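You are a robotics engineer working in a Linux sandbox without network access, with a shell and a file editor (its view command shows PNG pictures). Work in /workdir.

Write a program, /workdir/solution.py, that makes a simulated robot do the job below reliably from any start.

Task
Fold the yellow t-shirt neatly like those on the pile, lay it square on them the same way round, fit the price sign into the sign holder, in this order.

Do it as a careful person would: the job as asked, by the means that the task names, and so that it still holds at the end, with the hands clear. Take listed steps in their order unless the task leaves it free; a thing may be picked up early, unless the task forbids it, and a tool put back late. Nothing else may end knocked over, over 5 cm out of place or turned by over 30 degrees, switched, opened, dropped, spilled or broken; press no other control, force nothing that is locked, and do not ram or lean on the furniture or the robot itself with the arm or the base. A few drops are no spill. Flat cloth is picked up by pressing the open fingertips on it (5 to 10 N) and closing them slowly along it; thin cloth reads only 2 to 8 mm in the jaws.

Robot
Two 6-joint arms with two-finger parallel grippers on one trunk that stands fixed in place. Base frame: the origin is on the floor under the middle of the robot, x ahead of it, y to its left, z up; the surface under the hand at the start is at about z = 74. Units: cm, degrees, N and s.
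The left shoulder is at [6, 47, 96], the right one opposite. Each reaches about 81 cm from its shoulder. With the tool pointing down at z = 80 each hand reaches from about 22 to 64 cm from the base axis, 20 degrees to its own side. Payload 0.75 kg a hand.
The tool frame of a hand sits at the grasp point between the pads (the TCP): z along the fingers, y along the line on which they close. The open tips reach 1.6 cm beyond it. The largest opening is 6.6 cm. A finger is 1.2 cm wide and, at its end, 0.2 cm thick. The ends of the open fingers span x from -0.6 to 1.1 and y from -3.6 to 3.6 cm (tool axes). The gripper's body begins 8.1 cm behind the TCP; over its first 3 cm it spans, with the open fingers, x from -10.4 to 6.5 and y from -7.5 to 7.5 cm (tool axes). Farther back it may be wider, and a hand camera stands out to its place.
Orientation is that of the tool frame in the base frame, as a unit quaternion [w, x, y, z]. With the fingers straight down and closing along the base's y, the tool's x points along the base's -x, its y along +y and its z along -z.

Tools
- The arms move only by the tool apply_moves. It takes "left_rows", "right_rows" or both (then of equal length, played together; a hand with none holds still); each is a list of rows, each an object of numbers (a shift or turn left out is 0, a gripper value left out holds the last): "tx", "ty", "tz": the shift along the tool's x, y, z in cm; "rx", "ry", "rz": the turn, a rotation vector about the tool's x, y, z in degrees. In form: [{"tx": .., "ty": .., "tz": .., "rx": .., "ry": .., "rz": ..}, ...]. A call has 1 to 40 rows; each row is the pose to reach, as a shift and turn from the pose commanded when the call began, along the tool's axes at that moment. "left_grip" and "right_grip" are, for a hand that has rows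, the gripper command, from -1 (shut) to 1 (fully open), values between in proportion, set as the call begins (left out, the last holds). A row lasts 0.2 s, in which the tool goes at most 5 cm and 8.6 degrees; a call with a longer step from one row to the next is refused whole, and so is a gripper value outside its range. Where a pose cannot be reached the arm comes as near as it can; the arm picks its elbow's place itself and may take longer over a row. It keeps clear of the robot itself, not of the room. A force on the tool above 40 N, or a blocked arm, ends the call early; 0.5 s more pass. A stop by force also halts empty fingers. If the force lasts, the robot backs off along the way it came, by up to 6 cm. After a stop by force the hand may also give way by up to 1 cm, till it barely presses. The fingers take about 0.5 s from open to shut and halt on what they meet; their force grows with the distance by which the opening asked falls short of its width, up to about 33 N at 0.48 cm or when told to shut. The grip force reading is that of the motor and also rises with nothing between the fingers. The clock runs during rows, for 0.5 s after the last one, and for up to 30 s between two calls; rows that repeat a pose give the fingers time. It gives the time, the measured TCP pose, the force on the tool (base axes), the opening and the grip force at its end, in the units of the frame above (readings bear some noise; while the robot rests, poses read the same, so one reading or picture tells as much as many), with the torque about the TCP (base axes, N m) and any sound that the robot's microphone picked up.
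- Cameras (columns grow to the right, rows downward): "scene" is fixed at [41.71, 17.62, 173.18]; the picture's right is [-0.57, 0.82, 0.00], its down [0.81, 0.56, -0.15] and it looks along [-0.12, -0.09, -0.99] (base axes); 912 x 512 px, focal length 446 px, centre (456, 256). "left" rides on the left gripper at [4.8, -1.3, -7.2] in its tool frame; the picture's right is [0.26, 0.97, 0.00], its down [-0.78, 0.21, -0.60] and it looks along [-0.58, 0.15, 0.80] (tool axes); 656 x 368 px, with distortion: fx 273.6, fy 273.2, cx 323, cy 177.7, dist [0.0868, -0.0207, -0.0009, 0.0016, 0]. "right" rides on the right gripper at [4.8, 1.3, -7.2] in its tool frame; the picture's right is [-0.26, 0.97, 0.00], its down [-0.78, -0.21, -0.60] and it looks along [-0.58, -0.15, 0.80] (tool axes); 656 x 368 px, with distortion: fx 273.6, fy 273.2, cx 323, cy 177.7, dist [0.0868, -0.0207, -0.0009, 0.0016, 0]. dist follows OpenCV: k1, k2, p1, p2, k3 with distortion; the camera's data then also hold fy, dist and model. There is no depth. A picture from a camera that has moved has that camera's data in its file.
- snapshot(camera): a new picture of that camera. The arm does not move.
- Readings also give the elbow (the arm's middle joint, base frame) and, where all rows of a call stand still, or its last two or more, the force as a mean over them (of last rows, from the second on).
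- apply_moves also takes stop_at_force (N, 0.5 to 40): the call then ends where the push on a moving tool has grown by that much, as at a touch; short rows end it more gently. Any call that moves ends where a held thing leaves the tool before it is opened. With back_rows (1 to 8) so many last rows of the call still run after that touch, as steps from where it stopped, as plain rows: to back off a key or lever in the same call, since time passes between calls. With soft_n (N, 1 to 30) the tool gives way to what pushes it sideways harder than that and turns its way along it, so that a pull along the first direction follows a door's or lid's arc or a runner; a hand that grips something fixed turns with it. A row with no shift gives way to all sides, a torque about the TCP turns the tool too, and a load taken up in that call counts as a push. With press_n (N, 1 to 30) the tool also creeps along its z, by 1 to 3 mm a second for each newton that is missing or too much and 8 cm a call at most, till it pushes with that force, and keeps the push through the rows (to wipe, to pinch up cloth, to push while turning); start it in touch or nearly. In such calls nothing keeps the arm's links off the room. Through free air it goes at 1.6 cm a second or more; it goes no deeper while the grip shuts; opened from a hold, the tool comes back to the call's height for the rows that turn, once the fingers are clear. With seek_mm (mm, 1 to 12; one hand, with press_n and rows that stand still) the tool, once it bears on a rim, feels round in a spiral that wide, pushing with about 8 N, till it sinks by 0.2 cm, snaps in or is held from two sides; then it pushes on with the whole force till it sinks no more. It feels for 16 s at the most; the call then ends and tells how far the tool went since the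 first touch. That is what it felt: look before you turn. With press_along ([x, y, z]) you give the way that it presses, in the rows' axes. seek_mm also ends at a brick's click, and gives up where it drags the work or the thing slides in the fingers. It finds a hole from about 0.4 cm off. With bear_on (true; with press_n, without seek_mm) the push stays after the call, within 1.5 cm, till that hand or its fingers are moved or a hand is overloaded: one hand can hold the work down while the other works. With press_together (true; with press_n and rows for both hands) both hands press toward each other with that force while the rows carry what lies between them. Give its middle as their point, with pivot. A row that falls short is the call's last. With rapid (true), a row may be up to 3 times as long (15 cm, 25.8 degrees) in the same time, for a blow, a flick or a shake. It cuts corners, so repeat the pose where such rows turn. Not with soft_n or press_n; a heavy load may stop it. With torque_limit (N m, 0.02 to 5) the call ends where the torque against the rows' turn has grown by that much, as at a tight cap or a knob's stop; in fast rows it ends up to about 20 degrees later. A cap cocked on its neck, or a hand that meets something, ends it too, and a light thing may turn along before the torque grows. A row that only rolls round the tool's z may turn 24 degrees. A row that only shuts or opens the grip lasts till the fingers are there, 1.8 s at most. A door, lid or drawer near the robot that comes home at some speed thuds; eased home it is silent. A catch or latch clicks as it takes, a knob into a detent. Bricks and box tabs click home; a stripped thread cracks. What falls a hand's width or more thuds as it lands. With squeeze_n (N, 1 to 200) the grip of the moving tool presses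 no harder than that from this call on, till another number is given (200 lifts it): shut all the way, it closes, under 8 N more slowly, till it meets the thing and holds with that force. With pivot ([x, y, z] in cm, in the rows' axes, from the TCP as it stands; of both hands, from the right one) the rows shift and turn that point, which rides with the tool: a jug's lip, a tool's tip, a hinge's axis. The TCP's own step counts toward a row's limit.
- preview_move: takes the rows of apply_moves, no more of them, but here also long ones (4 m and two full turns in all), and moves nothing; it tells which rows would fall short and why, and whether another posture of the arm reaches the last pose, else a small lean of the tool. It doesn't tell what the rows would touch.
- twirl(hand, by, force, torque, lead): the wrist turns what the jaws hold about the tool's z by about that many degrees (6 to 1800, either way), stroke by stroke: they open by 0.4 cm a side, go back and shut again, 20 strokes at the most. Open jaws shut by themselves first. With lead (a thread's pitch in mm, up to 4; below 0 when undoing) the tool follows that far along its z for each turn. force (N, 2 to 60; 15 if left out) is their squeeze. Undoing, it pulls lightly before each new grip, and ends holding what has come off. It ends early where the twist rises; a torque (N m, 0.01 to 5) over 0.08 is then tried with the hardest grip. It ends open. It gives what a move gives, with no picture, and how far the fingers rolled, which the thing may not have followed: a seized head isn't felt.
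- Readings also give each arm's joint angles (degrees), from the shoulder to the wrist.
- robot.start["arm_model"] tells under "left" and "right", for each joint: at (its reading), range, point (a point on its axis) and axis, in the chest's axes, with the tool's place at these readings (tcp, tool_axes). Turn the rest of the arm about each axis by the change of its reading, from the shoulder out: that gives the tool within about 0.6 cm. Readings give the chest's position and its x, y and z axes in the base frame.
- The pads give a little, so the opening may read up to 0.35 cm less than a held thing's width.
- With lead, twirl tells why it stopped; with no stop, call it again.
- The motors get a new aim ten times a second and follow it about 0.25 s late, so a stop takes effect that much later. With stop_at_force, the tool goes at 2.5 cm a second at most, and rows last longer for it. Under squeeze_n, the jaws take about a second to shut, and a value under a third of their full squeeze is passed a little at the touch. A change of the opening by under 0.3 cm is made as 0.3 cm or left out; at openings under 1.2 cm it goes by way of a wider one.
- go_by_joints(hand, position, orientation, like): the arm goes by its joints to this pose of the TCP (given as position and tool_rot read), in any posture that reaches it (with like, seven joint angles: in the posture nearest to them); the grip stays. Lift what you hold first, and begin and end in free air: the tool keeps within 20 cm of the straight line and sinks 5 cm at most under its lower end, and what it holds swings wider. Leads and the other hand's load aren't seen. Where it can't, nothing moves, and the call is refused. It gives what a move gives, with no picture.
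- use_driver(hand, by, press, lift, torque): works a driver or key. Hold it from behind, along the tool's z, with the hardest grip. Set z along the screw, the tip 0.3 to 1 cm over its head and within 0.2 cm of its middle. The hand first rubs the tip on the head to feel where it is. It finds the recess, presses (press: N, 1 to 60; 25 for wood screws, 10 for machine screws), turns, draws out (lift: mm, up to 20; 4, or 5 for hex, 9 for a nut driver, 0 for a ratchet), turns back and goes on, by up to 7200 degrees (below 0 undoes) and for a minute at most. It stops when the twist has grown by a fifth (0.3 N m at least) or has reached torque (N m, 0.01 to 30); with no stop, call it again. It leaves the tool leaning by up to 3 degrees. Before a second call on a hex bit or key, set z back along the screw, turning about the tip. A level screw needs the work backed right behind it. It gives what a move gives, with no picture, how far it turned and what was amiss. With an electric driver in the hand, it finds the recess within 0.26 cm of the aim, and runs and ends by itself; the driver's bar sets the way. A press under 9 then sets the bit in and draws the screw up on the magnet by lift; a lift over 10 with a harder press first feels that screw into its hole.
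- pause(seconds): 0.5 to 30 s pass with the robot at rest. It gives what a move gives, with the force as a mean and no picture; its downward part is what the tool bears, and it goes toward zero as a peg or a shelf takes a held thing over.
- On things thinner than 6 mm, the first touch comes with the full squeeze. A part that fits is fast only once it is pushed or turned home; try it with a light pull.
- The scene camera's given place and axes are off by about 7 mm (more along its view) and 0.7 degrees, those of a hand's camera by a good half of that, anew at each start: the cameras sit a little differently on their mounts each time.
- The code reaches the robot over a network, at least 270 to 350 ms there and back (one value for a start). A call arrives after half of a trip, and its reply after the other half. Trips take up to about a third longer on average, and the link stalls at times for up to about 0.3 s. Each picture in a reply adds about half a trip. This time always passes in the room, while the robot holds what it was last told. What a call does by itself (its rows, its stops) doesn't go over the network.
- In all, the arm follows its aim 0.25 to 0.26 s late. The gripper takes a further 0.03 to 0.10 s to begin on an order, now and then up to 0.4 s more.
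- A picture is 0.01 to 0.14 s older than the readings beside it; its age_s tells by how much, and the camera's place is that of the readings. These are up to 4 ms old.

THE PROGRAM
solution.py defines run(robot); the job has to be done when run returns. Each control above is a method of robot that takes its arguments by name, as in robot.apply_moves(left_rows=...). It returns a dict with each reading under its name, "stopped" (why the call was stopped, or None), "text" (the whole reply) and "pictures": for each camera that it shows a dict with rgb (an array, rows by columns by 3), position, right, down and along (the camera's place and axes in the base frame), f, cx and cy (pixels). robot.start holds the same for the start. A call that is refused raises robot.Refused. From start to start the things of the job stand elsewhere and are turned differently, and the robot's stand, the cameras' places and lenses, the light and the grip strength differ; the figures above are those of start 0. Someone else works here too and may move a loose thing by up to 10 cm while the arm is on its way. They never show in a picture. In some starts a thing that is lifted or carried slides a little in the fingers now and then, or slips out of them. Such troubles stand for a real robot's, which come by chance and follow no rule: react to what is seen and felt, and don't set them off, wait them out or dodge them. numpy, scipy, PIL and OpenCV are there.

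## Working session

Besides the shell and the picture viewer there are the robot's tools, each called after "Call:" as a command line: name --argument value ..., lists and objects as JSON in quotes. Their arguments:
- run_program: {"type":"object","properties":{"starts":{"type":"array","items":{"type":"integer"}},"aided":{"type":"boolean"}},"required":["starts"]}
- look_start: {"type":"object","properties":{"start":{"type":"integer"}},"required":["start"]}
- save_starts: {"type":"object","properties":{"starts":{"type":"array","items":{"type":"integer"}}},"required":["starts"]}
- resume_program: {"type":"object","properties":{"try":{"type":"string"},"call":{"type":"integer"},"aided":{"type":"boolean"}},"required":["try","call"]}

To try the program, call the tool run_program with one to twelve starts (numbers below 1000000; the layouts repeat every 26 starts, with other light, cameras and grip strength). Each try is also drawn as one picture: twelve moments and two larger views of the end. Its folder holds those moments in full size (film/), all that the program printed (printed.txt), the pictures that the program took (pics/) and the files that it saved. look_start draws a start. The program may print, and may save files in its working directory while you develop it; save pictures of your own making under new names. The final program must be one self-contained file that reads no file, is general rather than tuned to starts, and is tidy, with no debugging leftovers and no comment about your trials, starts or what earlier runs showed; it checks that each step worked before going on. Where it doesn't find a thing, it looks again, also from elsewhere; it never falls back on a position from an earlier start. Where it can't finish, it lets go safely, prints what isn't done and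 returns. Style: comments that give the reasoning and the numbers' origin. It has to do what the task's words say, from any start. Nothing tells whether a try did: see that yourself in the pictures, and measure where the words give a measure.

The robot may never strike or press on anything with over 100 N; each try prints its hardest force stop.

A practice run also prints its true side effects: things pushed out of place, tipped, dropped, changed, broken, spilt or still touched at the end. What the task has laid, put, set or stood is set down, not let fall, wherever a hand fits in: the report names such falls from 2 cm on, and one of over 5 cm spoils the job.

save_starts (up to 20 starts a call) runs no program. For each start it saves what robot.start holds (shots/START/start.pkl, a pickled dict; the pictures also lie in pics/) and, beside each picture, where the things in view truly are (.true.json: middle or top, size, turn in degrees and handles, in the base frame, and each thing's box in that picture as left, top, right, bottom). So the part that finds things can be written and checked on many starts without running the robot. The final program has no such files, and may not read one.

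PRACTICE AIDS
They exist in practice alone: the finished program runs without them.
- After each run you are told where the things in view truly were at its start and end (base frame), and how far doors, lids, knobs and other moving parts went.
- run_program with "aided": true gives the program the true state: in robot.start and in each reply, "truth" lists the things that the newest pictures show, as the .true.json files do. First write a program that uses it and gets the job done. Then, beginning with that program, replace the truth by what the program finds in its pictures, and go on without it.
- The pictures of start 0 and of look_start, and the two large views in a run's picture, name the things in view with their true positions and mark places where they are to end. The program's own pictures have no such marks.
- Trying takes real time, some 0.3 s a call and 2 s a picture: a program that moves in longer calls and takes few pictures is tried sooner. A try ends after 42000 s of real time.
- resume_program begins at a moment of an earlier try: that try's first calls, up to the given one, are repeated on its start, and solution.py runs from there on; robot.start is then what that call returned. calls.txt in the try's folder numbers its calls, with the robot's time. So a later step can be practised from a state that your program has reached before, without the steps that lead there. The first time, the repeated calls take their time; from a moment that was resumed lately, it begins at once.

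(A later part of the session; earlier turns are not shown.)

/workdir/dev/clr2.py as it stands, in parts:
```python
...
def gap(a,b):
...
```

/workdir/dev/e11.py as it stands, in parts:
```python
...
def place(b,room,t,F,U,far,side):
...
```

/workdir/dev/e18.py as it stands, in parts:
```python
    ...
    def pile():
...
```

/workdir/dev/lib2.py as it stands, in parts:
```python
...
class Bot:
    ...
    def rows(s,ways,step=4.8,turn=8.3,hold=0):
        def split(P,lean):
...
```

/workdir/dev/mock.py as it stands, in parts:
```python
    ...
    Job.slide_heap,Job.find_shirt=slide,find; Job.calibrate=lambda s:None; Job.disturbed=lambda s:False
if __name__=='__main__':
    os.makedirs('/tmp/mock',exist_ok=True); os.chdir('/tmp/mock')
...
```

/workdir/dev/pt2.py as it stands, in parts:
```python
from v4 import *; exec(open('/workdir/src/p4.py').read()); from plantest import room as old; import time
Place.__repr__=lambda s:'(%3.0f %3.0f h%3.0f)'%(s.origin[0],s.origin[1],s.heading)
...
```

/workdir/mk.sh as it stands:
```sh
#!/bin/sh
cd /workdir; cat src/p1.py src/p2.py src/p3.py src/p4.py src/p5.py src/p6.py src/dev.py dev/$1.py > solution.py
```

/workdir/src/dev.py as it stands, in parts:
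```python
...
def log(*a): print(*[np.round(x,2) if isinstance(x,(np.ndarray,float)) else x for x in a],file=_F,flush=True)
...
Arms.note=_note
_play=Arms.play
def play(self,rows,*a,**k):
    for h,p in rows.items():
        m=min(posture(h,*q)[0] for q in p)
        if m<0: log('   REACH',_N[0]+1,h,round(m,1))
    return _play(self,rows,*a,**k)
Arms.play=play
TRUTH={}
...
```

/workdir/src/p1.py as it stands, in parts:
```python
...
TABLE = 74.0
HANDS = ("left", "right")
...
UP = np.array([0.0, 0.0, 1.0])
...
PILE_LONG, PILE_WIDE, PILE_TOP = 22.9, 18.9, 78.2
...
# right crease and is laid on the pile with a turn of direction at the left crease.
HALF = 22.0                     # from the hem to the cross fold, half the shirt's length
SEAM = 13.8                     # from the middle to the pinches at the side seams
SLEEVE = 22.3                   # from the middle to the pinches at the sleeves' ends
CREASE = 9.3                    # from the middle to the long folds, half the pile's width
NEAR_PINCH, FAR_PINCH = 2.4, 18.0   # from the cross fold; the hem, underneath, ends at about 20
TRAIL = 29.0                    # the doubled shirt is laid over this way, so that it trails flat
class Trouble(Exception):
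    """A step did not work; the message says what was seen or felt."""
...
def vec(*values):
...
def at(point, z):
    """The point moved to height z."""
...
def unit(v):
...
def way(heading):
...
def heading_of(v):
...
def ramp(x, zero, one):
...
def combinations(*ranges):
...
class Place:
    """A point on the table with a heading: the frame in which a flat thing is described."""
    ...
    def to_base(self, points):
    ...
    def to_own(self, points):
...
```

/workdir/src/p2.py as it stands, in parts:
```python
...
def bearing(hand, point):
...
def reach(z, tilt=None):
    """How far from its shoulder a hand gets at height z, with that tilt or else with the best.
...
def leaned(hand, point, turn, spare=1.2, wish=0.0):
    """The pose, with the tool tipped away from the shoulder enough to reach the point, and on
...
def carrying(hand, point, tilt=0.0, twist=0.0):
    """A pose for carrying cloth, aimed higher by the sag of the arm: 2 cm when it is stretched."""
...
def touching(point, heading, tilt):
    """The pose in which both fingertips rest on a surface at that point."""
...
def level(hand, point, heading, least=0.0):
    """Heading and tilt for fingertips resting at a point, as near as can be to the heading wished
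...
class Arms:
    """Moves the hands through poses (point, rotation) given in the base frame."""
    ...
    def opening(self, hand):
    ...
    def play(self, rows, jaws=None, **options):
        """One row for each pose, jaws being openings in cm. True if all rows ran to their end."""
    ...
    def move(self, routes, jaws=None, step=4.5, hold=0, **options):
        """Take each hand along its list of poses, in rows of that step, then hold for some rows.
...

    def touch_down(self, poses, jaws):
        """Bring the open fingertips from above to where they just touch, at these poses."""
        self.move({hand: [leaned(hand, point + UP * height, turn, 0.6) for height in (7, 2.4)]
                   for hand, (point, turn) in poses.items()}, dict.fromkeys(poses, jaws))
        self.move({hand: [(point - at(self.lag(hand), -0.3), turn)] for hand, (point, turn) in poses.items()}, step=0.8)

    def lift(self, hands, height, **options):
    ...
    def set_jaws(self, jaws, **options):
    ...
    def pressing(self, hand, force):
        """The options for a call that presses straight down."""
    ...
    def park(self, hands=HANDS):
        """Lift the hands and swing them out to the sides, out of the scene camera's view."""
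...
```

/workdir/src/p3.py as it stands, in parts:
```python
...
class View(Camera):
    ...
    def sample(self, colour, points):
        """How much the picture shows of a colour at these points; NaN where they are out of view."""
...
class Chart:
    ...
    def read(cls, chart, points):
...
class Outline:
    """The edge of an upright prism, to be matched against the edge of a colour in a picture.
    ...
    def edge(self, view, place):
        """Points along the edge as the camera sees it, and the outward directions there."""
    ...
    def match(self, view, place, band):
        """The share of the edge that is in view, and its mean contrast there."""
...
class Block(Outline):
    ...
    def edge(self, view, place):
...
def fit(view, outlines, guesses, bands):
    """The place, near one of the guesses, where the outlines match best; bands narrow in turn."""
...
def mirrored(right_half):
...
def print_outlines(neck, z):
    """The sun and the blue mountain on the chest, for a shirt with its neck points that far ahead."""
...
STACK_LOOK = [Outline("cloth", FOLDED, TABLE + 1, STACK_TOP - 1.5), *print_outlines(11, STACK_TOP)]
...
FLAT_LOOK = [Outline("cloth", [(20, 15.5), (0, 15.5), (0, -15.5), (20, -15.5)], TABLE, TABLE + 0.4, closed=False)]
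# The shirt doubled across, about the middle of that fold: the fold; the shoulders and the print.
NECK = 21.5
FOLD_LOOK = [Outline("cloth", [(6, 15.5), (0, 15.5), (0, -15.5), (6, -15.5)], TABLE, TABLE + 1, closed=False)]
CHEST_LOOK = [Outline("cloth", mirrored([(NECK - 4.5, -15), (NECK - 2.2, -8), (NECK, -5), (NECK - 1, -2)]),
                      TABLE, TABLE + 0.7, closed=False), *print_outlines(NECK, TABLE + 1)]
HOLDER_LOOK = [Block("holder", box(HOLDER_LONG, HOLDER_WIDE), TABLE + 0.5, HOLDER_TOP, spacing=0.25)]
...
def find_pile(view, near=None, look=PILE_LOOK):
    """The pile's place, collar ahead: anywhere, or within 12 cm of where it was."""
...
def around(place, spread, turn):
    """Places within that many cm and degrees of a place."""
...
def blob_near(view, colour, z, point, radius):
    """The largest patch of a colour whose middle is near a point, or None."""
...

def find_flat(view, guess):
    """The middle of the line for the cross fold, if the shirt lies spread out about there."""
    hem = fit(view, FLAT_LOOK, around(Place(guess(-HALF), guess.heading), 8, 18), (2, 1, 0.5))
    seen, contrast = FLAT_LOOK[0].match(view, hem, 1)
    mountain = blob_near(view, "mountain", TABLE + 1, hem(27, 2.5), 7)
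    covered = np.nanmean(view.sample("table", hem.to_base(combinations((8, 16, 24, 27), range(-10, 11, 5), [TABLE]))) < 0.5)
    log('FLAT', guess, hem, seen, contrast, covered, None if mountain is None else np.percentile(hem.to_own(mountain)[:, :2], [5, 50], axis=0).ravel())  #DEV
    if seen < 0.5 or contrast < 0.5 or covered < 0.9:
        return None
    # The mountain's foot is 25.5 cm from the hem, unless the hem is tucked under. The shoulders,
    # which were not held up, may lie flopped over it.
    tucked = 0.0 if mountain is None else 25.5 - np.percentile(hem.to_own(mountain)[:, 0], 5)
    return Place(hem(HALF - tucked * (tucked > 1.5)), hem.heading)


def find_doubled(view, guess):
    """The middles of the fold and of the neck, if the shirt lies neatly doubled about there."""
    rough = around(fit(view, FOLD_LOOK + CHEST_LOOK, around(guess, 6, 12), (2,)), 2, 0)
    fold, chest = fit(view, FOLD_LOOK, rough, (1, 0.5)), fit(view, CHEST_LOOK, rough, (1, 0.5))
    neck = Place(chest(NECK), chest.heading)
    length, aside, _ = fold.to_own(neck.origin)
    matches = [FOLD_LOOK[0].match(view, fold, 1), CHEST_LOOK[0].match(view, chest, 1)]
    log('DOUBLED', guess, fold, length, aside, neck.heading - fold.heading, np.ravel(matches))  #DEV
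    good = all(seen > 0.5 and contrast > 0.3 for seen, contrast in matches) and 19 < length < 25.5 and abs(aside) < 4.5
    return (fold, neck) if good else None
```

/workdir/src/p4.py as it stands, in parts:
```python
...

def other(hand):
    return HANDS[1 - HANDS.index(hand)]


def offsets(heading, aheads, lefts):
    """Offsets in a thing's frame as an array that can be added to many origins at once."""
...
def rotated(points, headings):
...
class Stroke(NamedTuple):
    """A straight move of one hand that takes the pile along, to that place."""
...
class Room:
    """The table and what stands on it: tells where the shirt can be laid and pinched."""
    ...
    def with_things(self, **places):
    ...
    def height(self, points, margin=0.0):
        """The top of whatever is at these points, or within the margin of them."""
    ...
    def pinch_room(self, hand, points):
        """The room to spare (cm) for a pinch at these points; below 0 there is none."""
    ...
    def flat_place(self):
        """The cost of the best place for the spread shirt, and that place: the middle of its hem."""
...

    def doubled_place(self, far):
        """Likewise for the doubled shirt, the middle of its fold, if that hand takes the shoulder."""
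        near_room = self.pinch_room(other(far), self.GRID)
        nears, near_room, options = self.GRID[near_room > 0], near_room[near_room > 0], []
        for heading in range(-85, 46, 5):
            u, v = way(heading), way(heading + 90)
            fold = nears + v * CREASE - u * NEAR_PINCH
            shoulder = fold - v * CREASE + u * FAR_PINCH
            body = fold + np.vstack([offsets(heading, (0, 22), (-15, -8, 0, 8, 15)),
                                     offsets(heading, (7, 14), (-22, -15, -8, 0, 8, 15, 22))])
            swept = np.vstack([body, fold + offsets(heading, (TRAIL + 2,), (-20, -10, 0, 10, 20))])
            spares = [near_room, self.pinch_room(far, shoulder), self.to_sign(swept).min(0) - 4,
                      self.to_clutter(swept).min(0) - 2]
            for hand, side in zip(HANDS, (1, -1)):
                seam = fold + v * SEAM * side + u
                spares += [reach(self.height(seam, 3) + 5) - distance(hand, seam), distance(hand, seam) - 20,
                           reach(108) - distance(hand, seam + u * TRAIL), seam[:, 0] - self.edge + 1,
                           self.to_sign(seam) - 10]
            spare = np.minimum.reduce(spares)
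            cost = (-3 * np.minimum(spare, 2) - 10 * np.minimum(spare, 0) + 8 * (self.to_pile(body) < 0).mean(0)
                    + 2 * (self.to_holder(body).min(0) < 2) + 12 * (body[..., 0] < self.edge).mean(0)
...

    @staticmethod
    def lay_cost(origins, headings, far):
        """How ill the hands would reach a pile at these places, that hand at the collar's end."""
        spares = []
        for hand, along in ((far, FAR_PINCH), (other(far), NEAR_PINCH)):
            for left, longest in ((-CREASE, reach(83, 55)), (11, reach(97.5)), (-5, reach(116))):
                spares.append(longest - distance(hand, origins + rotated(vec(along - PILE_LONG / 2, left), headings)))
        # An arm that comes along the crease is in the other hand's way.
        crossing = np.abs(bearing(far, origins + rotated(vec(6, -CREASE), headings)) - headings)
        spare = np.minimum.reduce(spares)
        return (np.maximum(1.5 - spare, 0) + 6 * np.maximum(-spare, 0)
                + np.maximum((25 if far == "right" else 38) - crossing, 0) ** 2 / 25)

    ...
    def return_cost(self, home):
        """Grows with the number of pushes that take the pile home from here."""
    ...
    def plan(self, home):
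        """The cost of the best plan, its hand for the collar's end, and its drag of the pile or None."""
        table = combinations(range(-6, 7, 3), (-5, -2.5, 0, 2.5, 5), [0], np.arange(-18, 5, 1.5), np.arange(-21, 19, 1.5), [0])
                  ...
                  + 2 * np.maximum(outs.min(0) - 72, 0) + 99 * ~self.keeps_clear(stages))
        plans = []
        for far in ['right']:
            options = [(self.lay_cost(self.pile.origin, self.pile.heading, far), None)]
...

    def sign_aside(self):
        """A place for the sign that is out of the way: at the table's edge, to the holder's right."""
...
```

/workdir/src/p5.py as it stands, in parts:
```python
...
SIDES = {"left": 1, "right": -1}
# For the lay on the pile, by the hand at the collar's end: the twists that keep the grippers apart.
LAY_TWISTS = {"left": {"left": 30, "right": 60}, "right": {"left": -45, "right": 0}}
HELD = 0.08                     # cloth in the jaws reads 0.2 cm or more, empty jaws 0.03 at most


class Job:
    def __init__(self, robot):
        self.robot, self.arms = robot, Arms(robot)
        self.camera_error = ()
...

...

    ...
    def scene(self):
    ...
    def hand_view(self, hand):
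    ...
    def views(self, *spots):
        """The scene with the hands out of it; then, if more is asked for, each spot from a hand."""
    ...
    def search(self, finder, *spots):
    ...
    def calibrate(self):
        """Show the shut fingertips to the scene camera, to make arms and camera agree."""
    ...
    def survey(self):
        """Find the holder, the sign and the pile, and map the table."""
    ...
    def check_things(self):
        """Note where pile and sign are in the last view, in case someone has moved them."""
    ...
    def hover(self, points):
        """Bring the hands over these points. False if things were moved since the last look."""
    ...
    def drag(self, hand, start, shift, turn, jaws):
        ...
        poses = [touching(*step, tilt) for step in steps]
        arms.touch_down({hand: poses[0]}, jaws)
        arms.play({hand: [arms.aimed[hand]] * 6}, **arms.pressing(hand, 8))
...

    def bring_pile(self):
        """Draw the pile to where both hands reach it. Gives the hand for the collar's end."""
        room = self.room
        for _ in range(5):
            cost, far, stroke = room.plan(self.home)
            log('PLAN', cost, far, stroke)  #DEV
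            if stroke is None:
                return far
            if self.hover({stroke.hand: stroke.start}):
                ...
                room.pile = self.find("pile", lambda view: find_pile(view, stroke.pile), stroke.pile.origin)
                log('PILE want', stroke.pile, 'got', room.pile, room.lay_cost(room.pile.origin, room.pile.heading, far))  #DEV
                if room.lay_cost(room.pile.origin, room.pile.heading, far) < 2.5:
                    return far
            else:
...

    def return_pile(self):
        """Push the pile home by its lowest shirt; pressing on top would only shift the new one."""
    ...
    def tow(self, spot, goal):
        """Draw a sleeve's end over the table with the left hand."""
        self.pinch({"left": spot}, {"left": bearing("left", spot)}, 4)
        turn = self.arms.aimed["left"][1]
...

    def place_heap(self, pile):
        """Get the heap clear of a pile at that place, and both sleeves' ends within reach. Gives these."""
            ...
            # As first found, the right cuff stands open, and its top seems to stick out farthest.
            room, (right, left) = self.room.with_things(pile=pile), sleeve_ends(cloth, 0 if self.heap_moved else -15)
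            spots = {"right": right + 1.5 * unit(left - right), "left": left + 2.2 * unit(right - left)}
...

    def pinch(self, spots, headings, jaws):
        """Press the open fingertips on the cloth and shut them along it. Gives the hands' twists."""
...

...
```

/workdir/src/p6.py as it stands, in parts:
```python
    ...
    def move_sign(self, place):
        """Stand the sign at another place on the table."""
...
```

```bash
cd /workdir
python3 - <<'E'
import re
def sub(f,a,b,n=1):
    s=open(f).read(); assert a in s,(f,a); open(f,'w').write(s.replace(a,b) if n==0 else s.replace(a,b,n))
f='src/p1.py'
sub(f,"HALF = 22.0                     # from the hem to the cross fold, half the shirt's length","HALF = 23.3                     # from the hem to the pinches that make two equal halves")
sub(f,"NEAR_PINCH, FAR_PINCH = 2.4, 18.0   # from the cross fold; the hem, underneath, ends at about 20","NEAR_PINCH, FAR_PINCH = 2.4, 18.3   # from the cross fold to the left and the right hand's pinch")
f='src/p4.py'
sub(f,'''def other(hand):
    return HANDS[1 - HANDS.index(hand)]


''','')
sub(f,'''    def doubled_place(self, far):
        """Likewise for the doubled shirt, the middle of its fold, if that hand takes the shoulder."""
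        near_room = self.pinch_room(other(far), self.GRID)
        nears, near_room, options = self.GRID[near_room > 0], near_room[near_room > 0], []
        for heading in range(-85, 46, 5):''','''    def doubled_place(self):
        """Likewise for the doubled shirt, the middle of its fold."""
        near_room = self.pinch_room("left", self.GRID)
        nears, near_room, options = self.GRID[near_room > 0], near_room[near_room > 0], []
        for heading in range(-80, -34, 5):        # turned less, the two grippers would meet''')
sub(f,"self.pinch_room(far, shoulder)",'self.pinch_room("right", shoulder)')
sub(f,'''    def lay_cost(origins, headings, far):
        """How ill the hands would reach a pile at these places, that hand at the collar's end."""
        spares = []
        for hand, along in ((far, FAR_PINCH), (other(far), NEAR_PINCH)):
            for left, longest in ((-CREASE, reach(83, 55)), (11, reach(97.5)), (-5, reach(116))):''','''    def lay_cost(origins, headings):
        """How ill the hands would reach a pile at these places, to lay the shirt on it."""
        spares = []
        for hand, along in (("right", FAR_PINCH), ("left", NEAR_PINCH)):
            for left, longest in ((-CREASE, reach(83, 55)), (11, reach(96.5)), (-5, reach(116))):''')
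sub(f,'np.abs(bearing(far, origins + rotated(vec(6, -CREASE), headings)) - headings)','bearing("right", origins + rotated(vec(6, -CREASE), headings)) - headings')
sub(f,'''        return (np.maximum(1.5 - spare, 0) + 6 * np.maximum(-spare, 0)
                + np.maximum((25 if far == "right" else 38) - crossing, 0) ** 2 / 25)''','''        return np.maximum(1.5 - spare, 0) + 6 * np.maximum(-spare, 0) + np.maximum(28 - crossing, 0) ** 2 / 20''')
s=open(f).read(); a=s.index("        plans = []\n        for far in"); b=s.index("    def sign_aside")
s=s[:a]+'''        costs, plans = effort + self.lay_cost(origins, headings), [(self.lay_cost(self.pile.origin, self.pile.heading), None)]
        for _ in range(6):
            k = costs.argmin()
            hand = HANDS[outs[:, k].argmin()]
            plans.append((costs[k], Stroke(hand, starts[k], shifts[k], bearing(hand, starts[k]), Place(origins[k], headings[k]))))
            costs[np.linalg.norm(origins - origins[k], axis=1) < 3] = np.inf
        rated = []
        for cost, stroke in plans:
            room = self.with_things(pile=stroke.pile) if stroke else self
            rated.append((cost + room.flat_place()[0] + room.doubled_place()[0] + room.return_cost(home), stroke))
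        return min(rated, key=lambda plan: plan[0])

'''+s[b:]
s=s.replace('''The cost of the best plan, its hand for the collar's end, and its drag of the pile or None.''','''The cost of the best plan, and its drag of the pile or None.''')
open(f,'w').write(s)
E
cat > dev/pt4.py <<'E'
from pt2 import *
for n in eval(sys.argv[1]):
    r=room(n); H=r.pile; r.sign_stands=True
    c,s=r.plan(H); r2=r.with_things(sign=r.sign_aside()); c2,s2=r2.plan(H); print('%5.1f %5.1f'%(c,c2),end=' ')
    if c2<c-4: c,s,r=c2,s2,r2; print('S',end='')
    else: print(' ',end='')
    k=0; g=H
    while s and k<4:
        g=s.pile; r=r.with_things(pile=g); k+=1
        if Room.lay_cost(g.origin,g.heading)<2.5: break
        c,s=r.plan(H)
    f=r.flat_place(); d=r.doubled_place()
    print('%2d %s %d-> %s L%.1f R%.1f| F %5.1f %s | D %5.1f %s a%2.0f'%(n,H,k,g,Room.lay_cost(g.origin,g.heading),r.return_cost(H),*f,*d,bearing('right',g(6,-9.3))-g.heading),flush=True)
E
cd dev; (timeout 560 python3 pt4.py "range(0,26,2)" > /tmp/a.txt 2>&1 &  timeout 560 python3 pt4.py "range(1,26,2)" > /tmp/b.txt 2>&1; wait); cat /tmp/a.txt /tmp/b.txt
```

```text
 -0.6  -2.1   0 ( 50   4 h  4) 1-> ( 52  -2 h  4) L0.0 R1.2| F  -3.0 ( 35  38 h-45) | D  -3.6 ( 37  32 h-50) a30
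  0.2   0.2   2 ( 56 -20 h  2) 1-> ( 52 -11 h-12) L0.0 R2.4| F  -3.2 ( 40  31 h-75) | D  -5.2 ( 36  26 h-45) a39
 12.9   9.5   4 ( 66  12 h  4) 1-> ( 59  -5 h  2) L1.1 R3.6| F  -0.6 ( 40  34 h-35) | D  -0.3 ( 43  29 h-50) a27
  1.4  -0.7   6 ( 58   2 h  0) 1-> ( 55  -9 h-15) L0.0 R2.4| F  -3.4 ( 41  34 h-45) | D  -4.2 ( 41  28 h-45) a42
 -0.9  -0.9   8 ( 50 -16 h 16) 1-> ( 50  -9 h -2) L0.0 R1.2| F  -3.6 ( 41  33 h-65) | D  -5.1 ( 34  26 h-35) a32
  4.8   0.4 S10 ( 56  -2 h 22) 1-> ( 54  -7 h  4) L1.4 R1.2| F  -4.9 ( 41  35 h-50) | D  -3.6 ( 44  29 h-60) a25
 -2.5  -2.5  12 ( 62  -4 h 19) 1-> ( 54  -5 h  4) L0.0 R1.2| F  -5.0 ( 40  33 h-70) | D  -4.8 ( 36  29 h-45) a27
 -3.2  -3.3  14 ( 59  -3 h -9) 1-> ( 60  -9 h-21) L0.3 R1.2| F  -5.4 ( 40  34 h-45) | D  -5.3 ( 43  28 h-50) a47
 -8.0  -8.0  16 ( 56  -3 h -1) 1-> ( 56  -6 h -1) L0.0 R0.0| F  -6.0 ( 35  35 h-35) | D  -4.5 ( 39  31 h-55) a31
 47.9  14.3 S18 ( 66   7 h-19) 1-> ( 58  -7 h-11) L0.0 R3.6| F   1.0 ( 42  39 h-55) | D   2.2 ( 44  28 h-45) a39
 -0.4  -0.1  20 ( 65  -2 h 17) 1-> ( 57  -5 h  1) L0.2 R1.2| F  -4.6 ( 39  33 h-60) | D  -4.0 ( 35  29 h-40) a29
 -5.0  -5.0  22 ( 61  -5 h -7) 1-> ( 60  -8 h-14) L0.7 R0.0| F  -4.9 ( 41  35 h-50) | D  -4.5 ( 43  29 h-55) a40
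 14.3  -2.6 S24 ( 56   6 h  2) 1-> ( 53  -4 h  2) L0.0 R2.4| F  -6.2 ( 36  37 h-40) | D  -4.5 ( 39  31 h-55) a30
 -1.6  -1.8   1 ( 57  -2 h 14) 1-> ( 56  -4 h  7) L0.6 R0.0| F  -3.9 ( 41  38 h-55) | D  -2.2 ( 40  29 h-45) a24
  1.7   1.7   3 ( 55 -16 h 18) 1-> ( 56  -5 h  2) L0.1 R2.4| F  -2.8 ( 40  33 h-65) | D  -4.5 ( 41  29 h-45) a28
 24.0   2.6 S 5 ( 58   4 h  1) 1-> ( 58  -9 h-13) L0.4 R2.4| F  -3.2 ( 40  35 h-45) | D  -4.1 ( 44  29 h-55) a39
 -6.1  -6.1   7 ( 60 -13 h-18) 1-> ( 58 -10 h-23) L0.0 R0.0| F  -3.9 ( 37  27 h-45) | D  -5.4 ( 41  27 h-45) a48
 -3.4  -3.4   9 ( 60  -8 h  8) 1-> ( 58  -6 h -1) L0.7 R0.0| F  -4.5 ( 41  37 h-55) | D  -3.7 ( 42  30 h-55) a30
 -4.8  -4.8  11 ( 58  -4 h  2) 0-> ( 58  -4 h  2) L1.1 R0.0| F  -3.5 ( 41  38 h-55) | D  -2.4 ( 43  30 h-55) a28
 29.6  -1.5 S13 ( 59   3 h-26) 1-> ( 56  -4 h-26) L0.2 R1.2| F  -4.5 ( 41  36 h-55) | D  -3.6 ( 43  30 h-60) a58
 29.0   6.9 S15 ( 68   7 h-20) 1-> ( 58  -6 h -3) L0.1 R3.6| F  -2.1 ( 38  39 h-50) | D  -2.1 ( 44  29 h-55) a32
 32.9   8.4 S17 ( 66  -4 h -5) 1-> ( 58  -7 h -7) L0.5 R2.4| F  -0.0 ( 42  37 h-50) | D  -0.2 ( 48  29 h-60) a35
  1.4  -0.6  19 ( 57 -16 h  7) 1-> ( 57  -6 h -5) L0.0 R1.2| F  -0.9 ( 41  34 h-70) | D  -5.0 ( 41  29 h-45) a34
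 -1.3  -3.4  21 ( 57  -2 h-12) 1-> ( 57  -5 h-12) L0.5 R0.0| F  -3.7 ( 40  38 h-55) | D  -0.7 ( 41  31 h-55) a42
 18.3  10.5 S23 ( 66 -11 h  4) 1-> ( 59  -5 h -3) L0.9 R2.4| F   1.6 ( 42  36 h-60) | D  -0.4 ( 46  29 h-55) a32
 34.4  34.4  25 ( 63  -2 h 25) 2-> ( 61  -4 h  6) L13.4 R0.0| F  -0.0 ( 42  37 h-50) | D   1.3 ( 45  29 h-50) a23
```

```bash
cd /workdir; python3 - <<'E'
def sub(f,a,b):
    s=open(f).read(); assert a in s,(f,a); open(f,'w').write(s.replace(a,b,1))
f='src/p5.py'
sub(f,'''# For the lay on the pile, by the hand at the collar's end: the twists that keep the grippers apart.
LAY_TWISTS = {"left": {"left": 30, "right": 60}, "right": {"left": -45, "right": 0}}
''','')
sub(f,'''Draw the pile to where both hands reach it. Gives the hand for the collar's end."""''','''Draw the pile to where both hands reach it."""''')
sub(f,'''            cost, far, stroke = room.plan(self.home)
            log('PLAN', cost, far, stroke)  #DEV
            if stroke is None:
                return far''','''            cost, stroke = room.plan(self.home)
            log('PLAN', cost, stroke)  #DEV
            if stroke is None:
                return''')
sub(f,"room.lay_cost(room.pile.origin, room.pile.heading, far))  #DEV","room.lay_cost(room.pile.origin, room.pile.heading))  #DEV")
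sub(f,'''room.pile.heading, far) < 2.5:
                    return far''','''room.pile.heading) < 2.5:
                    return''')
sub(f,"0 if self.heap_moved else -15","0 if self.heap_moved else -25")
s=open(f).read(); a=s.index("    def pinch(self"); 
s=s[:a]+'''    def pinch(self, grips):
        """Press the open fingertips on the cloth and shut them along it, hand after hand.
        Gives the headings that the hands came to have."""
        arms, headings = self.arms, {}
        for _ in range(3):
            poses = {}
            for hand, grip in grips.items():
                spot = at(grip.spot, self.room.height(grip.spot) + 0.3)
                headings[hand], tilt = level(hand, spot, grip.heading)
                poses[hand] = touching(spot, headings[hand], tilt)
            arms.touch_down(poses, {hand: grip.jaws for hand, grip in grips.items()})
            for hand in grips:
                arms.play({hand: [arms.aimed[hand]] * 5}, **arms.pressing(hand, 6))
                arms.set_jaws({hand: 1.3}, **arms.pressing(hand, 6))
                # Only a plain call shuts the jaws with their full force.
                point, turn = arms.aimed[hand]
                arms.play({hand: [(point - 0.3 * UP, turn)]}, {hand: 0})
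            # After a miss the fingers try again farther in.
            grips = {hand: grip._replace(spot=grip.spot + 1.2 * grip.inward)
                     for hand, grip in grips.items() if arms.opening(hand) < HELD}
            if not grips:
                return headings
        raise Trouble("the fingers get no hold of the cloth")

    def check_hold(self, hands=HANDS):
        if any(self.arms.opening(hand) < HELD for hand in hands):
            raise Trouble("the shirt slipped from the fingers")

    def carry(self, routes, **options):
        """Move the hands with the cloth in them."""
        self.arms.move(routes, **options)
        self.check_hold(routes)
        # The soft arms trail by up to 5 cm.
        if any(np.linalg.norm(self.arms.pose(hand)[0] - poses[-1][0]) > 7 for hand, poses in routes.items()):
            raise Trouble("the arms do not get through with the shirt")

    def release(self, hands, jaws):
        self.arms.set_jaws(dict.fromkeys(hands, jaws))
        self.arms.lift(hands, 9, step=3)

    def spread(self):
        """Hang the shirt by its sleeves' ends, shake it out and lay it down face up."""
        arms, room = self.arms, self.room
        for _ in range(4):
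            spots = self.place_heap(room.pile)
            if self.hover(spots):
                break
        across = unit(spots["left"] - spots["right"])
        self.pinch({hand: Grip(spots[hand], heading_of(across), 4, -side * across) for hand, side in SIDES.items()})
        # The heap's bulk lies on the shoulders, and would wrap round them if they were lifted
        # straight up. Drawn ahead, low and taut, they come out from under it.
        line = Place(spots["left"], -12)
        span = np.linalg.norm(spots["left"] - spots["right"])
        self.carry({"left": [carrying("left", line(ahead, 0, z), 15) for ahead, z in ((1, 79), (8, 82), (18, 88), (18, 96))],
                    "right": [carrying("right", line(ahead, -width, z), 15)
                              for ahead, width, z in ((1, span, 81), (8, span / 2 + 18, 84), (18, 42, 88), (18, 43, 96))]}, step=3)
        self.scene()  #DEV
        _, hem = room.flat_place()
        log('FLAT PLAN', hem)  #DEV

        def routes(*path):
            points = {hand: [hem(ahead, SLEEVE * side, z) for ahead, z in path] for hand, side in SIDES.items()}
            return {hand: [carrying(hand, at(point, max(point[2], room.height(point, 3) + 4)), 15) for point in points[hand]]
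                    for hand in HANDS}

        self.carry(routes((12, 117)))
        arms.play(routes(*[(ahead, 117) for ahead in (16, 18, 14, 9, 6, 10, 15, 18, 14, 10, 7, 5, 4, 3)]), rapid=True)
        self.carry(routes((0, 115)), hold=5)
        self.scene()  #DEV
        # The hem, 33 cm under the hands, lands first; then they go ahead as fast as they sink.
        self.carry(routes((-3, 109), (-1.5, 106.5), (5, 102.5), (26, 83), (29, 80)), step=3)
        self.release(HANDS, 4)
        return Place(hem(HALF), hem.heading)

    def double(self, line):
        """Lift the shirt by its side seams, at that line across it, and lay it down doubled."""
        room = self.room
        for _ in range(4):
            line = self.search(lambda view: find_flat(view, line), line(-10))
            if line is None:
                raise Trouble("the shirt does not lie spread out")
            self.check_things()
            spots = {hand: line(0, SEAM * side) for hand, side in SIDES.items()}
            if self.hover(spots):
                break
        headings = self.pinch({hand: Grip(spots[hand], line.heading + 90, 3.5, -side * line.left) for hand, side in SIDES.items()})
        _, fold = room.doubled_place()
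        log('DOUBLED PLAN', fold)  #DEV

        def pose(hand, place, along, z):
            point = place(along, SEAM * SIDES[hand], z)
            if hand == "right":                   # at the end of its reach
                return carrying(hand, point, 15)
            return carrying(hand, point, 0, headings[hand] + place.heading - line.heading - bearing(hand, point))

        def routes(place, *path):
            return {hand: [pose(hand, place, *step) for step in path] for hand in HANDS}

        near = room.height(np.array([fold(2, SEAM), fold(2, -SEAM)]), 3).max()
        beyond = room.height(np.array([fold(TRAIL - 2, left) for left in (-9, 0, 9)])).mean()
        # Both halves must hang free, although a rising arm trails by 5 cm.
        self.carry(routes(line, (3, 88), (6, 111)), step=3.5)
        self.carry(routes(fold, (TRAIL, 109)), step=3.5, hold=3)
        self.scene()  #DEV
        # The fold drops 1.5 cm behind the fingers.
        self.carry(routes(fold, (TRAIL, beyond + 25), (TRAIL - 8, beyond + 19), (4, near + 5), (1.5, near + 3.5)), step=2.5)
        self.release(HANDS, 3.5)
        return fold

    def lay(self, fold):
        """Hang the doubled shirt from its right crease and lay it on the pile in a Z."""
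        arms, room = self.arms, self.room
        for _ in range(4):
            found = self.search(lambda view: find_doubled(view, fold), fold(11))
            if found is None:
                raise Trouble("the shirt does not lie neatly doubled")
            fold, neck, corner = found
            self.check_things()
            spots = {"right": corner, "left": fold(NEAR_PINCH, -CREASE)}
            if self.hover(spots):
                break
        # Fingers that both rest on the top sheets leave the hem behind; so at the shoulder one
        # starts beyond their edge.
        headings = self.pinch({"right": Grip(spots["right"], fold.heading + 45, 4.6, -fold.ahead),
                               "left": Grip(spots["left"], fold.heading - 30, 3.2, fold.ahead)})
        pile, line = room.pile, spots["right"] - spots["left"]
        start = Place(spots["left"], heading_of(line))
        goal = Place(pile(NEAR_PINCH - fold.to_own(neck)[0] / 2), pile.heading)

        def point(hand, place, left, z):
            return place(np.linalg.norm(line) * (hand == "right"), left, z)

        def pose(hand, place, left, z):
            # Each hand turns with the cloth, as far as the other's body leaves room; to make more,
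            # the left one lies flat.
            twist = headings[hand] + place.heading - start.heading - bearing(hand, point(hand, place, left, z))
            tilt, most = (70, 15) if hand == "left" else (15, 40)
            return carrying(hand, point(hand, place, left, z), tilt * ramp(z, 70, 82), min(twist, most))

        def routes(place, *path):
            return {hand: [pose(hand, place, *step) for step in path] for hand in HANDS}

        self.carry(routes(start, (0.5, 83)), step=2.5, hold=1)
        self.hand_view("right"), self.hand_view("left"), self.scene()  #DEV
        self.carry(routes(start, (5, 100), (2, 116)), step=3.5)
        self.carry(routes(goal, (-5, 117)), step=3, hold=4)
        self.scene(), self.hand_view("left")  #DEV
        # The left sleeve and flap go down leftward, the front back over them, the right flap under it.
        for path in (((-5.5, 34), (-1, 30), (10.8, 17.5)), ((-5.5, 6), (-7.7, 3.8))):
            path = [(left, PILE_TOP + z) for left, z in path]
            self.carry(routes(goal, *path[:-1], (path[-1][0], path[-1][1] + 1)), step=2.5)
            arms.trim({hand: point(hand, goal, *path[-1]) for hand in HANDS})
            log('MISS', *[goal.to_own(arms.pose(hand)[0]) - goal.to_own(point(hand, goal, *path[-1])) for hand in HANDS])  #DEV
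            self.scene()  #DEV
        self.release(HANDS, 2.5)
'''
s=s.replace('''        self.pinch({"left": spot}, {"left": bearing("left", spot)}, 4)''','''        self.pinch({"left": Grip(spot, bearing("left", spot), 4, -way(bearing("left", spot)))})''')
s=s.replace('''

class Job:''','''

class Grip(NamedTuple):
    """A pinch of cloth: where, the hand's heading, the jaws' opening, and the way to more cloth."""
    spot: np.ndarray
    heading: float
    jaws: float
    inward: np.ndarray


class Job:''',1)
s=s.replace("arms.touch_down({hand: poses[0]}, jaws)","arms.touch_down({hand: poses[0]}, {hand: jaws})")
open(f,'w').write(s)
f='src/p2.py'
sub(f,"for hand, (point, turn) in poses.items()}, dict.fromkeys(poses, jaws))","for hand, (point, turn) in poses.items()}, jaws)")
sub(f,'''    def touch_down(''','''    def trim(self, points):
        """Aim past these points by as much as the hands miss them."""
        self.move({hand: [leaned(hand, self.aimed[hand][0] + 0.9 * (point - self.pose(hand)[0]), self.aimed[hand][1], 0.3)]
                   for hand, point in points.items()}, step=1.5)

    def touch_down(''')
f='src/p3.py'
s=open(f).read(); a=s.index("def find_flat")
s=s[:a]+'''def find_flat(view, guess):
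    """The middle of the line for the cross fold, if the shirt lies spread out about there."""
    hem = fit(view, FLAT_LOOK, around(Place(guess(-HALF), guess.heading), 8, 18), (2, 1, 0.5))
    seen, contrast = FLAT_LOOK[0].match(view, hem, 1)
    mountain = blob_near(view, "mountain", TABLE + 1, hem(27, 2.5), 7)
    covered = np.nanmean(view.sample("table", hem.to_base(combinations((8, 16, 24, 27), range(-10, 11, 5), [TABLE]))) < 0.5)
    log('FLAT', guess, hem, seen, contrast, covered, None if mountain is None else np.percentile(hem.to_own(mountain)[:, :2], [5, 50], axis=0).ravel())  #DEV
    if seen < 0.5 or contrast < 0.4 or covered < 0.9:
        return None
    if mountain is None:
        # The shoulders, which were not held up, may lie flopped over the print. A shirt that is
        # rolled up hides it too, but is short and lies askew.
        line = Place(hem(HALF), hem.heading)
        return line if guess.to_own(line.origin)[0] < 5.5 and guess.gap(line)[1] < 14 else None
    # The mountain's foot is 25.5 cm from the hem, unless the hem is tucked under.
    tucked = 25.5 - np.percentile(hem.to_own(mountain)[:, 0], 5)
    return Place(hem(HALF - tucked * (tucked > 1.5)), hem.heading)


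def find_doubled(view, guess):
    """If the shirt lies neatly doubled about there: the middles of its fold and its neck, and the
    point of the right crease where the shoulder ends on the hem."""
    rough = around(fit(view, FOLD_LOOK + PRINT_LOOK, around(guess, 6, 12), (2,)), 2, 0)
    fold, chest = fit(view, FOLD_LOOK, rough, (1, 0.5)), fit(view, PRINT_LOOK, rough, (1, 0.5))
    length, aside, _ = fold.to_own(chest(NECK - 14)) + vec(14, 0, 0)
    matches = [FOLD_LOOK[0].match(view, fold, 1), PRINT_LOOK[1].match(view, chest, 1)]
    # Beside the sloping shoulder, the cloth's edge is the hem's.
    ray = combinations(np.arange(12, 26, 0.25), [aside - 12], [TABLE + 0.3])
    hem = ray[np.argmax(np.append(view.sample("table", fold.to_base(ray))[:-1], 1) > 0.5), 0]
    log('DOUBLED', guess, fold, length, aside, hem, chest.heading - fold.heading, np.ravel(matches))  #DEV
    if not (all(seen > 0.5 and contrast > 0.3 for seen, contrast in matches) and 19 < length < 25.5 and abs(aside) < 4.5):
        return None
    # At the crease the shoulder has fallen 2.6 cm below the neck.
    return fold, fold(length, aside), fold(min(length - 3.3, hem - 1.5), aside - CREASE)
'''
s=s.replace('''CHEST_LOOK = [Outline("cloth", mirrored([(NECK - 4.5, -15), (NECK - 2.2, -8), (NECK, -5), (NECK - 1, -2)]),
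                      TABLE, TABLE + 0.7, closed=False), *print_outlines(NECK, TABLE + 1)]''','PRINT_LOOK = print_outlines(NECK, TABLE + 1)').replace("the fold; the shoulders and the print.","the fold and the print.")
open(f,'w').write(s)
f='src/dev.py'
sub(f,'''    return _play(self,rows,*a,**k)''','''    n=len(next(iter(rows.values()))); g=[gap(*[rows[h][i] if h in rows else self.aimed[h] for h in HANDS]) for i in range(0,n,2)]
    if min(g)<1: log('   GAP',_N[0]+1,round(min(g),1),int(np.argmin(g))*2,n)
    return _play(self,rows,*a,**k)''')
sub(f,"_play=Arms.play","".join(open('dev/clr2.py').read().split('\n',1)[1].split("if __name__")[0])+"_play=Arms.play")
E
cat > dev/e21.py <<'E'
def cheat(self,spots,cloth):
    t=TRUTH.get('yellow t-shirt')
    if t:
        o=np.array(t[0]['own_corners'])*vec(1,1,0); log('TIPS %.1f %.1f'%(np.linalg.norm(spots['right']-o[2]),np.linalg.norm(spots['left']-o[3])))
    return spots
Job.cheat=cheat
def state(j,tag,P=None):
    v=next(j.views()); t=TRUTH['yellow t-shirt'][0]; log('STATE',tag,t)
    if P: log('   REL',P.to_own(np.array(t['own_corners']+[t['neck']]+t['corners']))[:,:2].ravel().round(1).tolist())
    return v
def main(robot):
    j=Job(robot); j.arms.park(); j.calibrate(); j.survey(); room=j.room
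    cost,stroke=room.plan(j.home)
    if room.with_things(sign=room.sign_aside()).plan(j.home)[0]<cost-4:
        j.move_sign(room.sign_aside()); cost,stroke=room.plan(j.home)
    if stroke: j.place_heap(stroke.pile)
    j.bring_pile()
    try:
        hem=j.spread(); fold=j.double(hem); j.lay(fold)
        v=state(j,'laid',room.pile); log('STACK',room.pile,find_pile(v,room.pile,STACK_LOOK))
        j.return_pile(); log('END',room.pile,j.home)
    except Trouble as e:
        log('TROUBLE',e); print(e); j.arms.set_jaws(dict.fromkeys(HANDS,4)); j.arms.park()
E
./mk.sh e21; cat dev/mock.py
```

```text
"""kinematic dry run of solution.py: catches code errors and over-long rows"""
import sys,os,json,pickle,runpy,copy,numpy as np
from scipy.spatial.transform import Rotation as Rot
class Refused(Exception): pass
class Mock:
    Refused=Refused
    def __init__(s,n):
        s.start=pickle.load(open(f'/workdir/shots/{n}/start.pkl','rb')); T={}
        for c in ('scene','left','right'):
            for t in json.load(open(f'/workdir/shots/{n}/pics/000_{c}.true.json'))['things']: T[(t['name'],str(t.get('centre')))]=t
        import glob; sys.path.insert(0,'/workdir/dev'); from tops import load
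        for d in sorted(glob.glob(f'/workdir/runs/0[2-9][0-9]_start{n}')):
            F=sorted(glob.glob(d+'/pics/*_scene.png'))
            if int(d.split('/')[-1][:3]) in (23,24,25,26) and len(F)>1: s.start['pictures']['scene']=load(F[1])
        s.start['truth']=list(T.values()); s.st={k:v for k,v in s.start.items() if k not in('pictures','arm_model')}; s.st['text']=''
    def apply_moves(s,**k):
        st=s.st=dict(s.st); f=3 if k.get('rapid') else 1; L=set()
        for h in('left','right'):
            if h+'_rows' not in k: continue
            rows=k[h+'_rows']; assert 1<=len(rows)<=40; L.add(len(rows))
            q=st[h+'_tool_rot']; R=Rot.from_quat([*q[1:],q[0]]); t0=np.zeros(3); r0=Rot.identity()
            for r in rows:
                t=np.array([r.get(a,0) for a in('tx','ty','tz')]); rr=Rot.from_rotvec([r.get(a,0) for a in('rx','ry','rz')],degrees=True)
                assert np.linalg.norm(t-t0)<=5*f+1e-3,('step',h,t-t0); assert np.degrees((r0.inv()*rr).magnitude())<=8.6*f+1e-3,('turn',h,np.degrees((r0.inv()*rr).magnitude()))
                t0,r0=t,rr
            st[h+'_position']=np.round(np.array(st[h+'_position'])+R.apply(t0),2).tolist(); q=(R*r0).as_quat(); st[h+'_tool_rot']=[q[3],*q[:3]]
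            if h+'_grip' in k: assert -1<=k[h+'_grip']<=1; st[h+'_opening']=round(max(.75,(k[h+'_grip']+1)*3.3),2)
        assert len(L)==1; st['clock']=round(st['clock']+L.pop()*.2+.9,1)
        return dict(st,pictures={})
    def snapshot(s,camera): return dict(s.st,pictures={camera:s.start['pictures'][camera]})
    def go_by_joints(s,hand,position,orientation,like):
        s.st=dict(s.st); s.st[hand+'_position']=position; s.st[hand+'_tool_rot']=orientation; return dict(s.st,pictures={})
    def pause(s,seconds): return dict(s.st,pictures={})
def patch(G):
    Job,Place,fp=G['Job'],G['Place'],G['find_pile']
    G['find_flat']=lambda v,g:g; G['find_doubled']=lambda v,g:(g,Place(g(G['NECK']),g.heading))
    G['find_pile']=lambda v,near=None,look=None: near or fp(v)
    sh,fs=Job.slide_heap,Job.find_shirt
    def slide(s,m,sp,goal):
        cloth=s.find_shirt(); sh(s,m,sp,goal); r,l=sp['right'],sp['left']; s.fake=goal+Rot.from_euler('z',-100-G['heading_of'](r-l),degrees=True).apply(cloth-r)
    def find(s):
        if hasattr(s,'fake'): s.look_again(); return s.fake
        s.look_again(); return G['loose_cloth'](s.last_view,s.home)
    Job.slide_heap,Job.find_shirt=slide,find; Job.calibrate=lambda s:None; Job.disturbed=lambda s:False
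if __name__=='__main__':
    os.makedirs('/tmp/mock',exist_ok=True); os.chdir('/tmp/mock')
    for n in sys.argv[1:]:
        m=Mock(int(n)); G={}; exec(compile(open('/workdir/solution.py').read(),'solution.py','exec'),G); patch(G); G['run'](m)
        print(n,'ok',m.st['clock'],[l.strip() for l in open('log.txt') if 'REACH' in l or 'Error' in l] if os.path.exists('log.txt') else '')
```

```bash
cd /workdir; python3 - <<'E'
s=open('dev/mock.py').read()
s=s.replace("(g,Place(g(G['NECK']),g.heading))","(g,g(21.6),g(18.3,-9.3))").replace("if 'REACH' in l or 'Error' in l","if 'REACH' in l or 'Error' in l or 'GAP' in l")
open('dev/mock.py','w').write(s)
E
grep -n "def trim\|class Grip\|PRINT_LOOK =" solution.py; mkdir -p /tmp/mock; timeout 550 python3 dev/mock.py 3 19 12 1 9 16 2>&1 | cut -c1-420
```

```text
342:    def trim(self, points):
573:PRINT_LOOK = print_outlines(NECK, TABLE + 1)
1003:class Grip(NamedTuple):
3 ok 160.4 ['GAP 71 -2.2 4 7', 'GAP 72 -2.2 0 3', 'GAP 73 -2.2 0 5', 'GAP 74 -2.2 0 1', 'GAP 75 -2.0 0 1', 'GAP 76 -2.0 0 5', 'GAP 77 -2.0 0 1', 'GAP 78 -2.2 0 1', 'GAP 79 -1.3 0 5']
19 ok 161.6 ['GAP 71 -1.5 6 8', 'GAP 72 -1.5 2 3', 'GAP 73 -1.5 0 5', 'GAP 74 -1.5 0 1', 'GAP 75 -1.3 0 1', 'GAP 76 -1.3 0 5', 'GAP 77 -1.3 0 1', 'GAP 78 -1.5 0 1', 'GAP 79 -0.7 0 5']
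12 ok 162.6 ['GAP 71 -3.1 4 7', 'GAP 72 -3.1 0 3', 'GAP 73 -3.1 0 5', 'GAP 74 -3.1 0 1', 'GAP 75 -2.8 0 1', 'GAP 76 -2.8 0 5', 'GAP 77 -2.8 0 1', 'GAP 78 -3.1 0 1', 'GAP 79 -2.0 0 5']
1 ok 139.3 ['GAP 67 -0.3 8 10', 'GAP 68 -0.3 2 3', 'GAP 69 -0.3 0 5', 'GAP 70 -0.3 0 1', 'GAP 71 -0.2 0 1', 'GAP 72 -0.2 0 5', 'GAP 73 -0.2 0 1', 'GAP 74 -0.3 0 1', 'GAP 75 0.5 0 5', 'GAP 80 -0.3 12 16', 'REACH 83 right -0.3', 'GAP 83 0.3 0 12', 'REACH 84 right -0.6']
9 ok 148.3 ['GAP 74 -2.1 4 7', 'GAP 75 -2.1 0 3', 'GAP 76 -2.1 0 5', 'GAP 77 -2.1 0 1', 'GAP 78 -1.8 0 1', 'GAP 79 -1.8 0 5', 'GAP 80 -1.8 0 1', 'GAP 81 -2.1 0 1', 'GAP 82 -1.7 0 5']
EXC Trouble('the sign is not to be seen')
16 ok 13.7 []
```

```bash
cd /workdir/dev; cat > clr5.py <<'E'
from clr2 import *
Fs=[Place(vec(*c[:2]),c[2]) for c in [(41,29,-45),(36,29,-45),(34,26,-35),(43,30,-55),(39,31,-55),(44,29,-60),(48,29,-60),(44,28,-45)]]
def P(h,spot,hd,least=0):
    spot=at(spot,74.3); a,t=level(h,spot,hd,least); return touching(spot,a,t),a,t
for rr,least in ((45,0),(45,40),(70,0),(70,40),(90,0),(90,40),(110,40)):
    R=[P('right',F(18.3,-9.3),F.heading+rr,least) for F in Fs]
    print(rr,least,'got',[(round(a-F.heading),int(t)) for (_,a,t),F in zip(R,Fs)])
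    for ll in (0,15):
      row=[]
      for lr in (-90,-60,-45,-30,0,20,45,60):
        g=np.array([gap(P('left',F(2.4,-9.3),F.heading+lr,ll)[0],r[0]) for F,r in zip(Fs,R)]); row.append(f"{lr}:{g.mean():.1f}/{g.min():.1f}")
      print('   ',ll,*row)
E
python3 clr5.py
```

```text
45 0 got [(72, 42), (59, 42), (45, 42), (77, 45), (79, 37), (80, 37), (87, 42), (77, 45)]
    0 -90:2.7/-0.8 -60:-0.5/-3.1 -45:-1.6/-3.1 -30:-1.7/-2.9 0:0.3/-2.3 20:2.2/-0.6 45:1.7/-0.0 60:1.4/-0.5
    15 -90:1.5/0.5 -60:1.9/0.3 -45:1.5/-0.0 -30:1.5/-0.6 0:2.0/-0.7 20:3.2/-0.1 45:3.1/0.9 60:1.8/-0.1
45 40 got [(72, 42), (59, 42), (45, 42), (77, 45), (79, 40), (80, 40), (87, 42), (77, 45)]
    0 -90:2.7/-0.8 -60:-0.5/-3.1 -45:-1.6/-3.1 -30:-1.7/-2.9 0:0.4/-2.3 20:2.2/-0.6 45:1.7/-0.0 60:1.5/-0.5
    15 -90:1.6/0.5 -60:1.9/0.3 -45:1.6/-0.0 -30:1.6/-0.6 0:2.1/-0.7 20:3.3/-0.1 45:3.1/0.9 60:1.8/-0.1
70 0 got [(70, 45), (70, 32), (70, 25), (80, 42), (75, 40), (76, 42), (86, 45), (73, 47)]
    0 -90:2.9/0.5 -60:0.1/-0.7 -45:-1.4/-2.0 -30:-1.8/-3.2 0:0.2/-2.7 20:2.3/0.0 45:1.9/1.0 60:1.6/0.3
    15 -90:1.7/0.5 -60:2.1/1.2 -45:1.6/0.4 -30:1.6/-0.0 0:2.1/-0.0 20:3.3/0.9 45:3.3/2.7 60:2.1/1.4
70 40 got [(70, 45), (70, 40), (70, 40), (80, 42), (75, 40), (76, 42), (86, 45), (73, 47)]
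    0 -90:3.2/2.0 -60:-0.3/-0.7 -45:-1.6/-2.3 -30:-1.6/-2.4 0:0.6/-0.5 20:2.7/2.3 45:1.8/1.0 60:1.7/0.7
    15 -90:1.9/0.5 -60:2.0/1.3 -45:1.7/0.8 -30:1.8/0.9 0:2.4/1.3 20:3.7/2.7 45:3.3/2.7 60:1.9/1.4
90 0 got [(90, 35), (90, 25), (90, 22), (90, 35), (90, 30), (90, 30), (90, 42), (90, 40)]
    0 -90:3.9/2.5 -60:1.1/1.0 -45:-0.3/-0.6 -30:-0.6/-1.5 0:1.0/-0.6 20:2.6/2.1 45:3.1/2.6 60:2.7/1.9
    15 -90:2.9/1.7 -60:3.1/2.6 -45:2.6/1.8 -30:2.6/1.6 0:3.0/1.7 20:4.1/2.9 45:4.7/4.6 60:3.3/3.1
90 40 got [(90, 40), (90, 40), (90, 40), (90, 40), (90, 40), (90, 40), (90, 42), (90, 40)]
    0 -90:5.0/4.9 -60:1.1/1.1 -45:0.1/0.1 -30:0.1/0.1 0:2.2/2.1 20:2.9/2.9 45:3.7/3.6 60:3.5/3.5
    15 -90:3.5/2.8 -60:3.7/3.7 -45:3.4/3.4 -30:3.5/3.4 0:4.1/4.1 20:4.7/4.7 45:4.9/4.9 60:3.6/3.6
110 40 got [(110, 40), (110, 40), (110, 40), (110, 40), (110, 40), (110, 40), (110, 40), (110, 42)]
    0 -90:5.3/5.3 -60:4.1/4.0 -45:3.2/3.1 -30:3.2/3.1 0:2.6/2.6 20:3.1/3.1 45:5.8/5.7 60:6.2/6.2
    15 -90:5.7/5.6 -60:6.7/6.6 -45:6.0/5.9 -30:5.1/5.1 0:4.8/4.8 20:4.9/4.9 45:6.3/6.2 60:6.6/6.6
```

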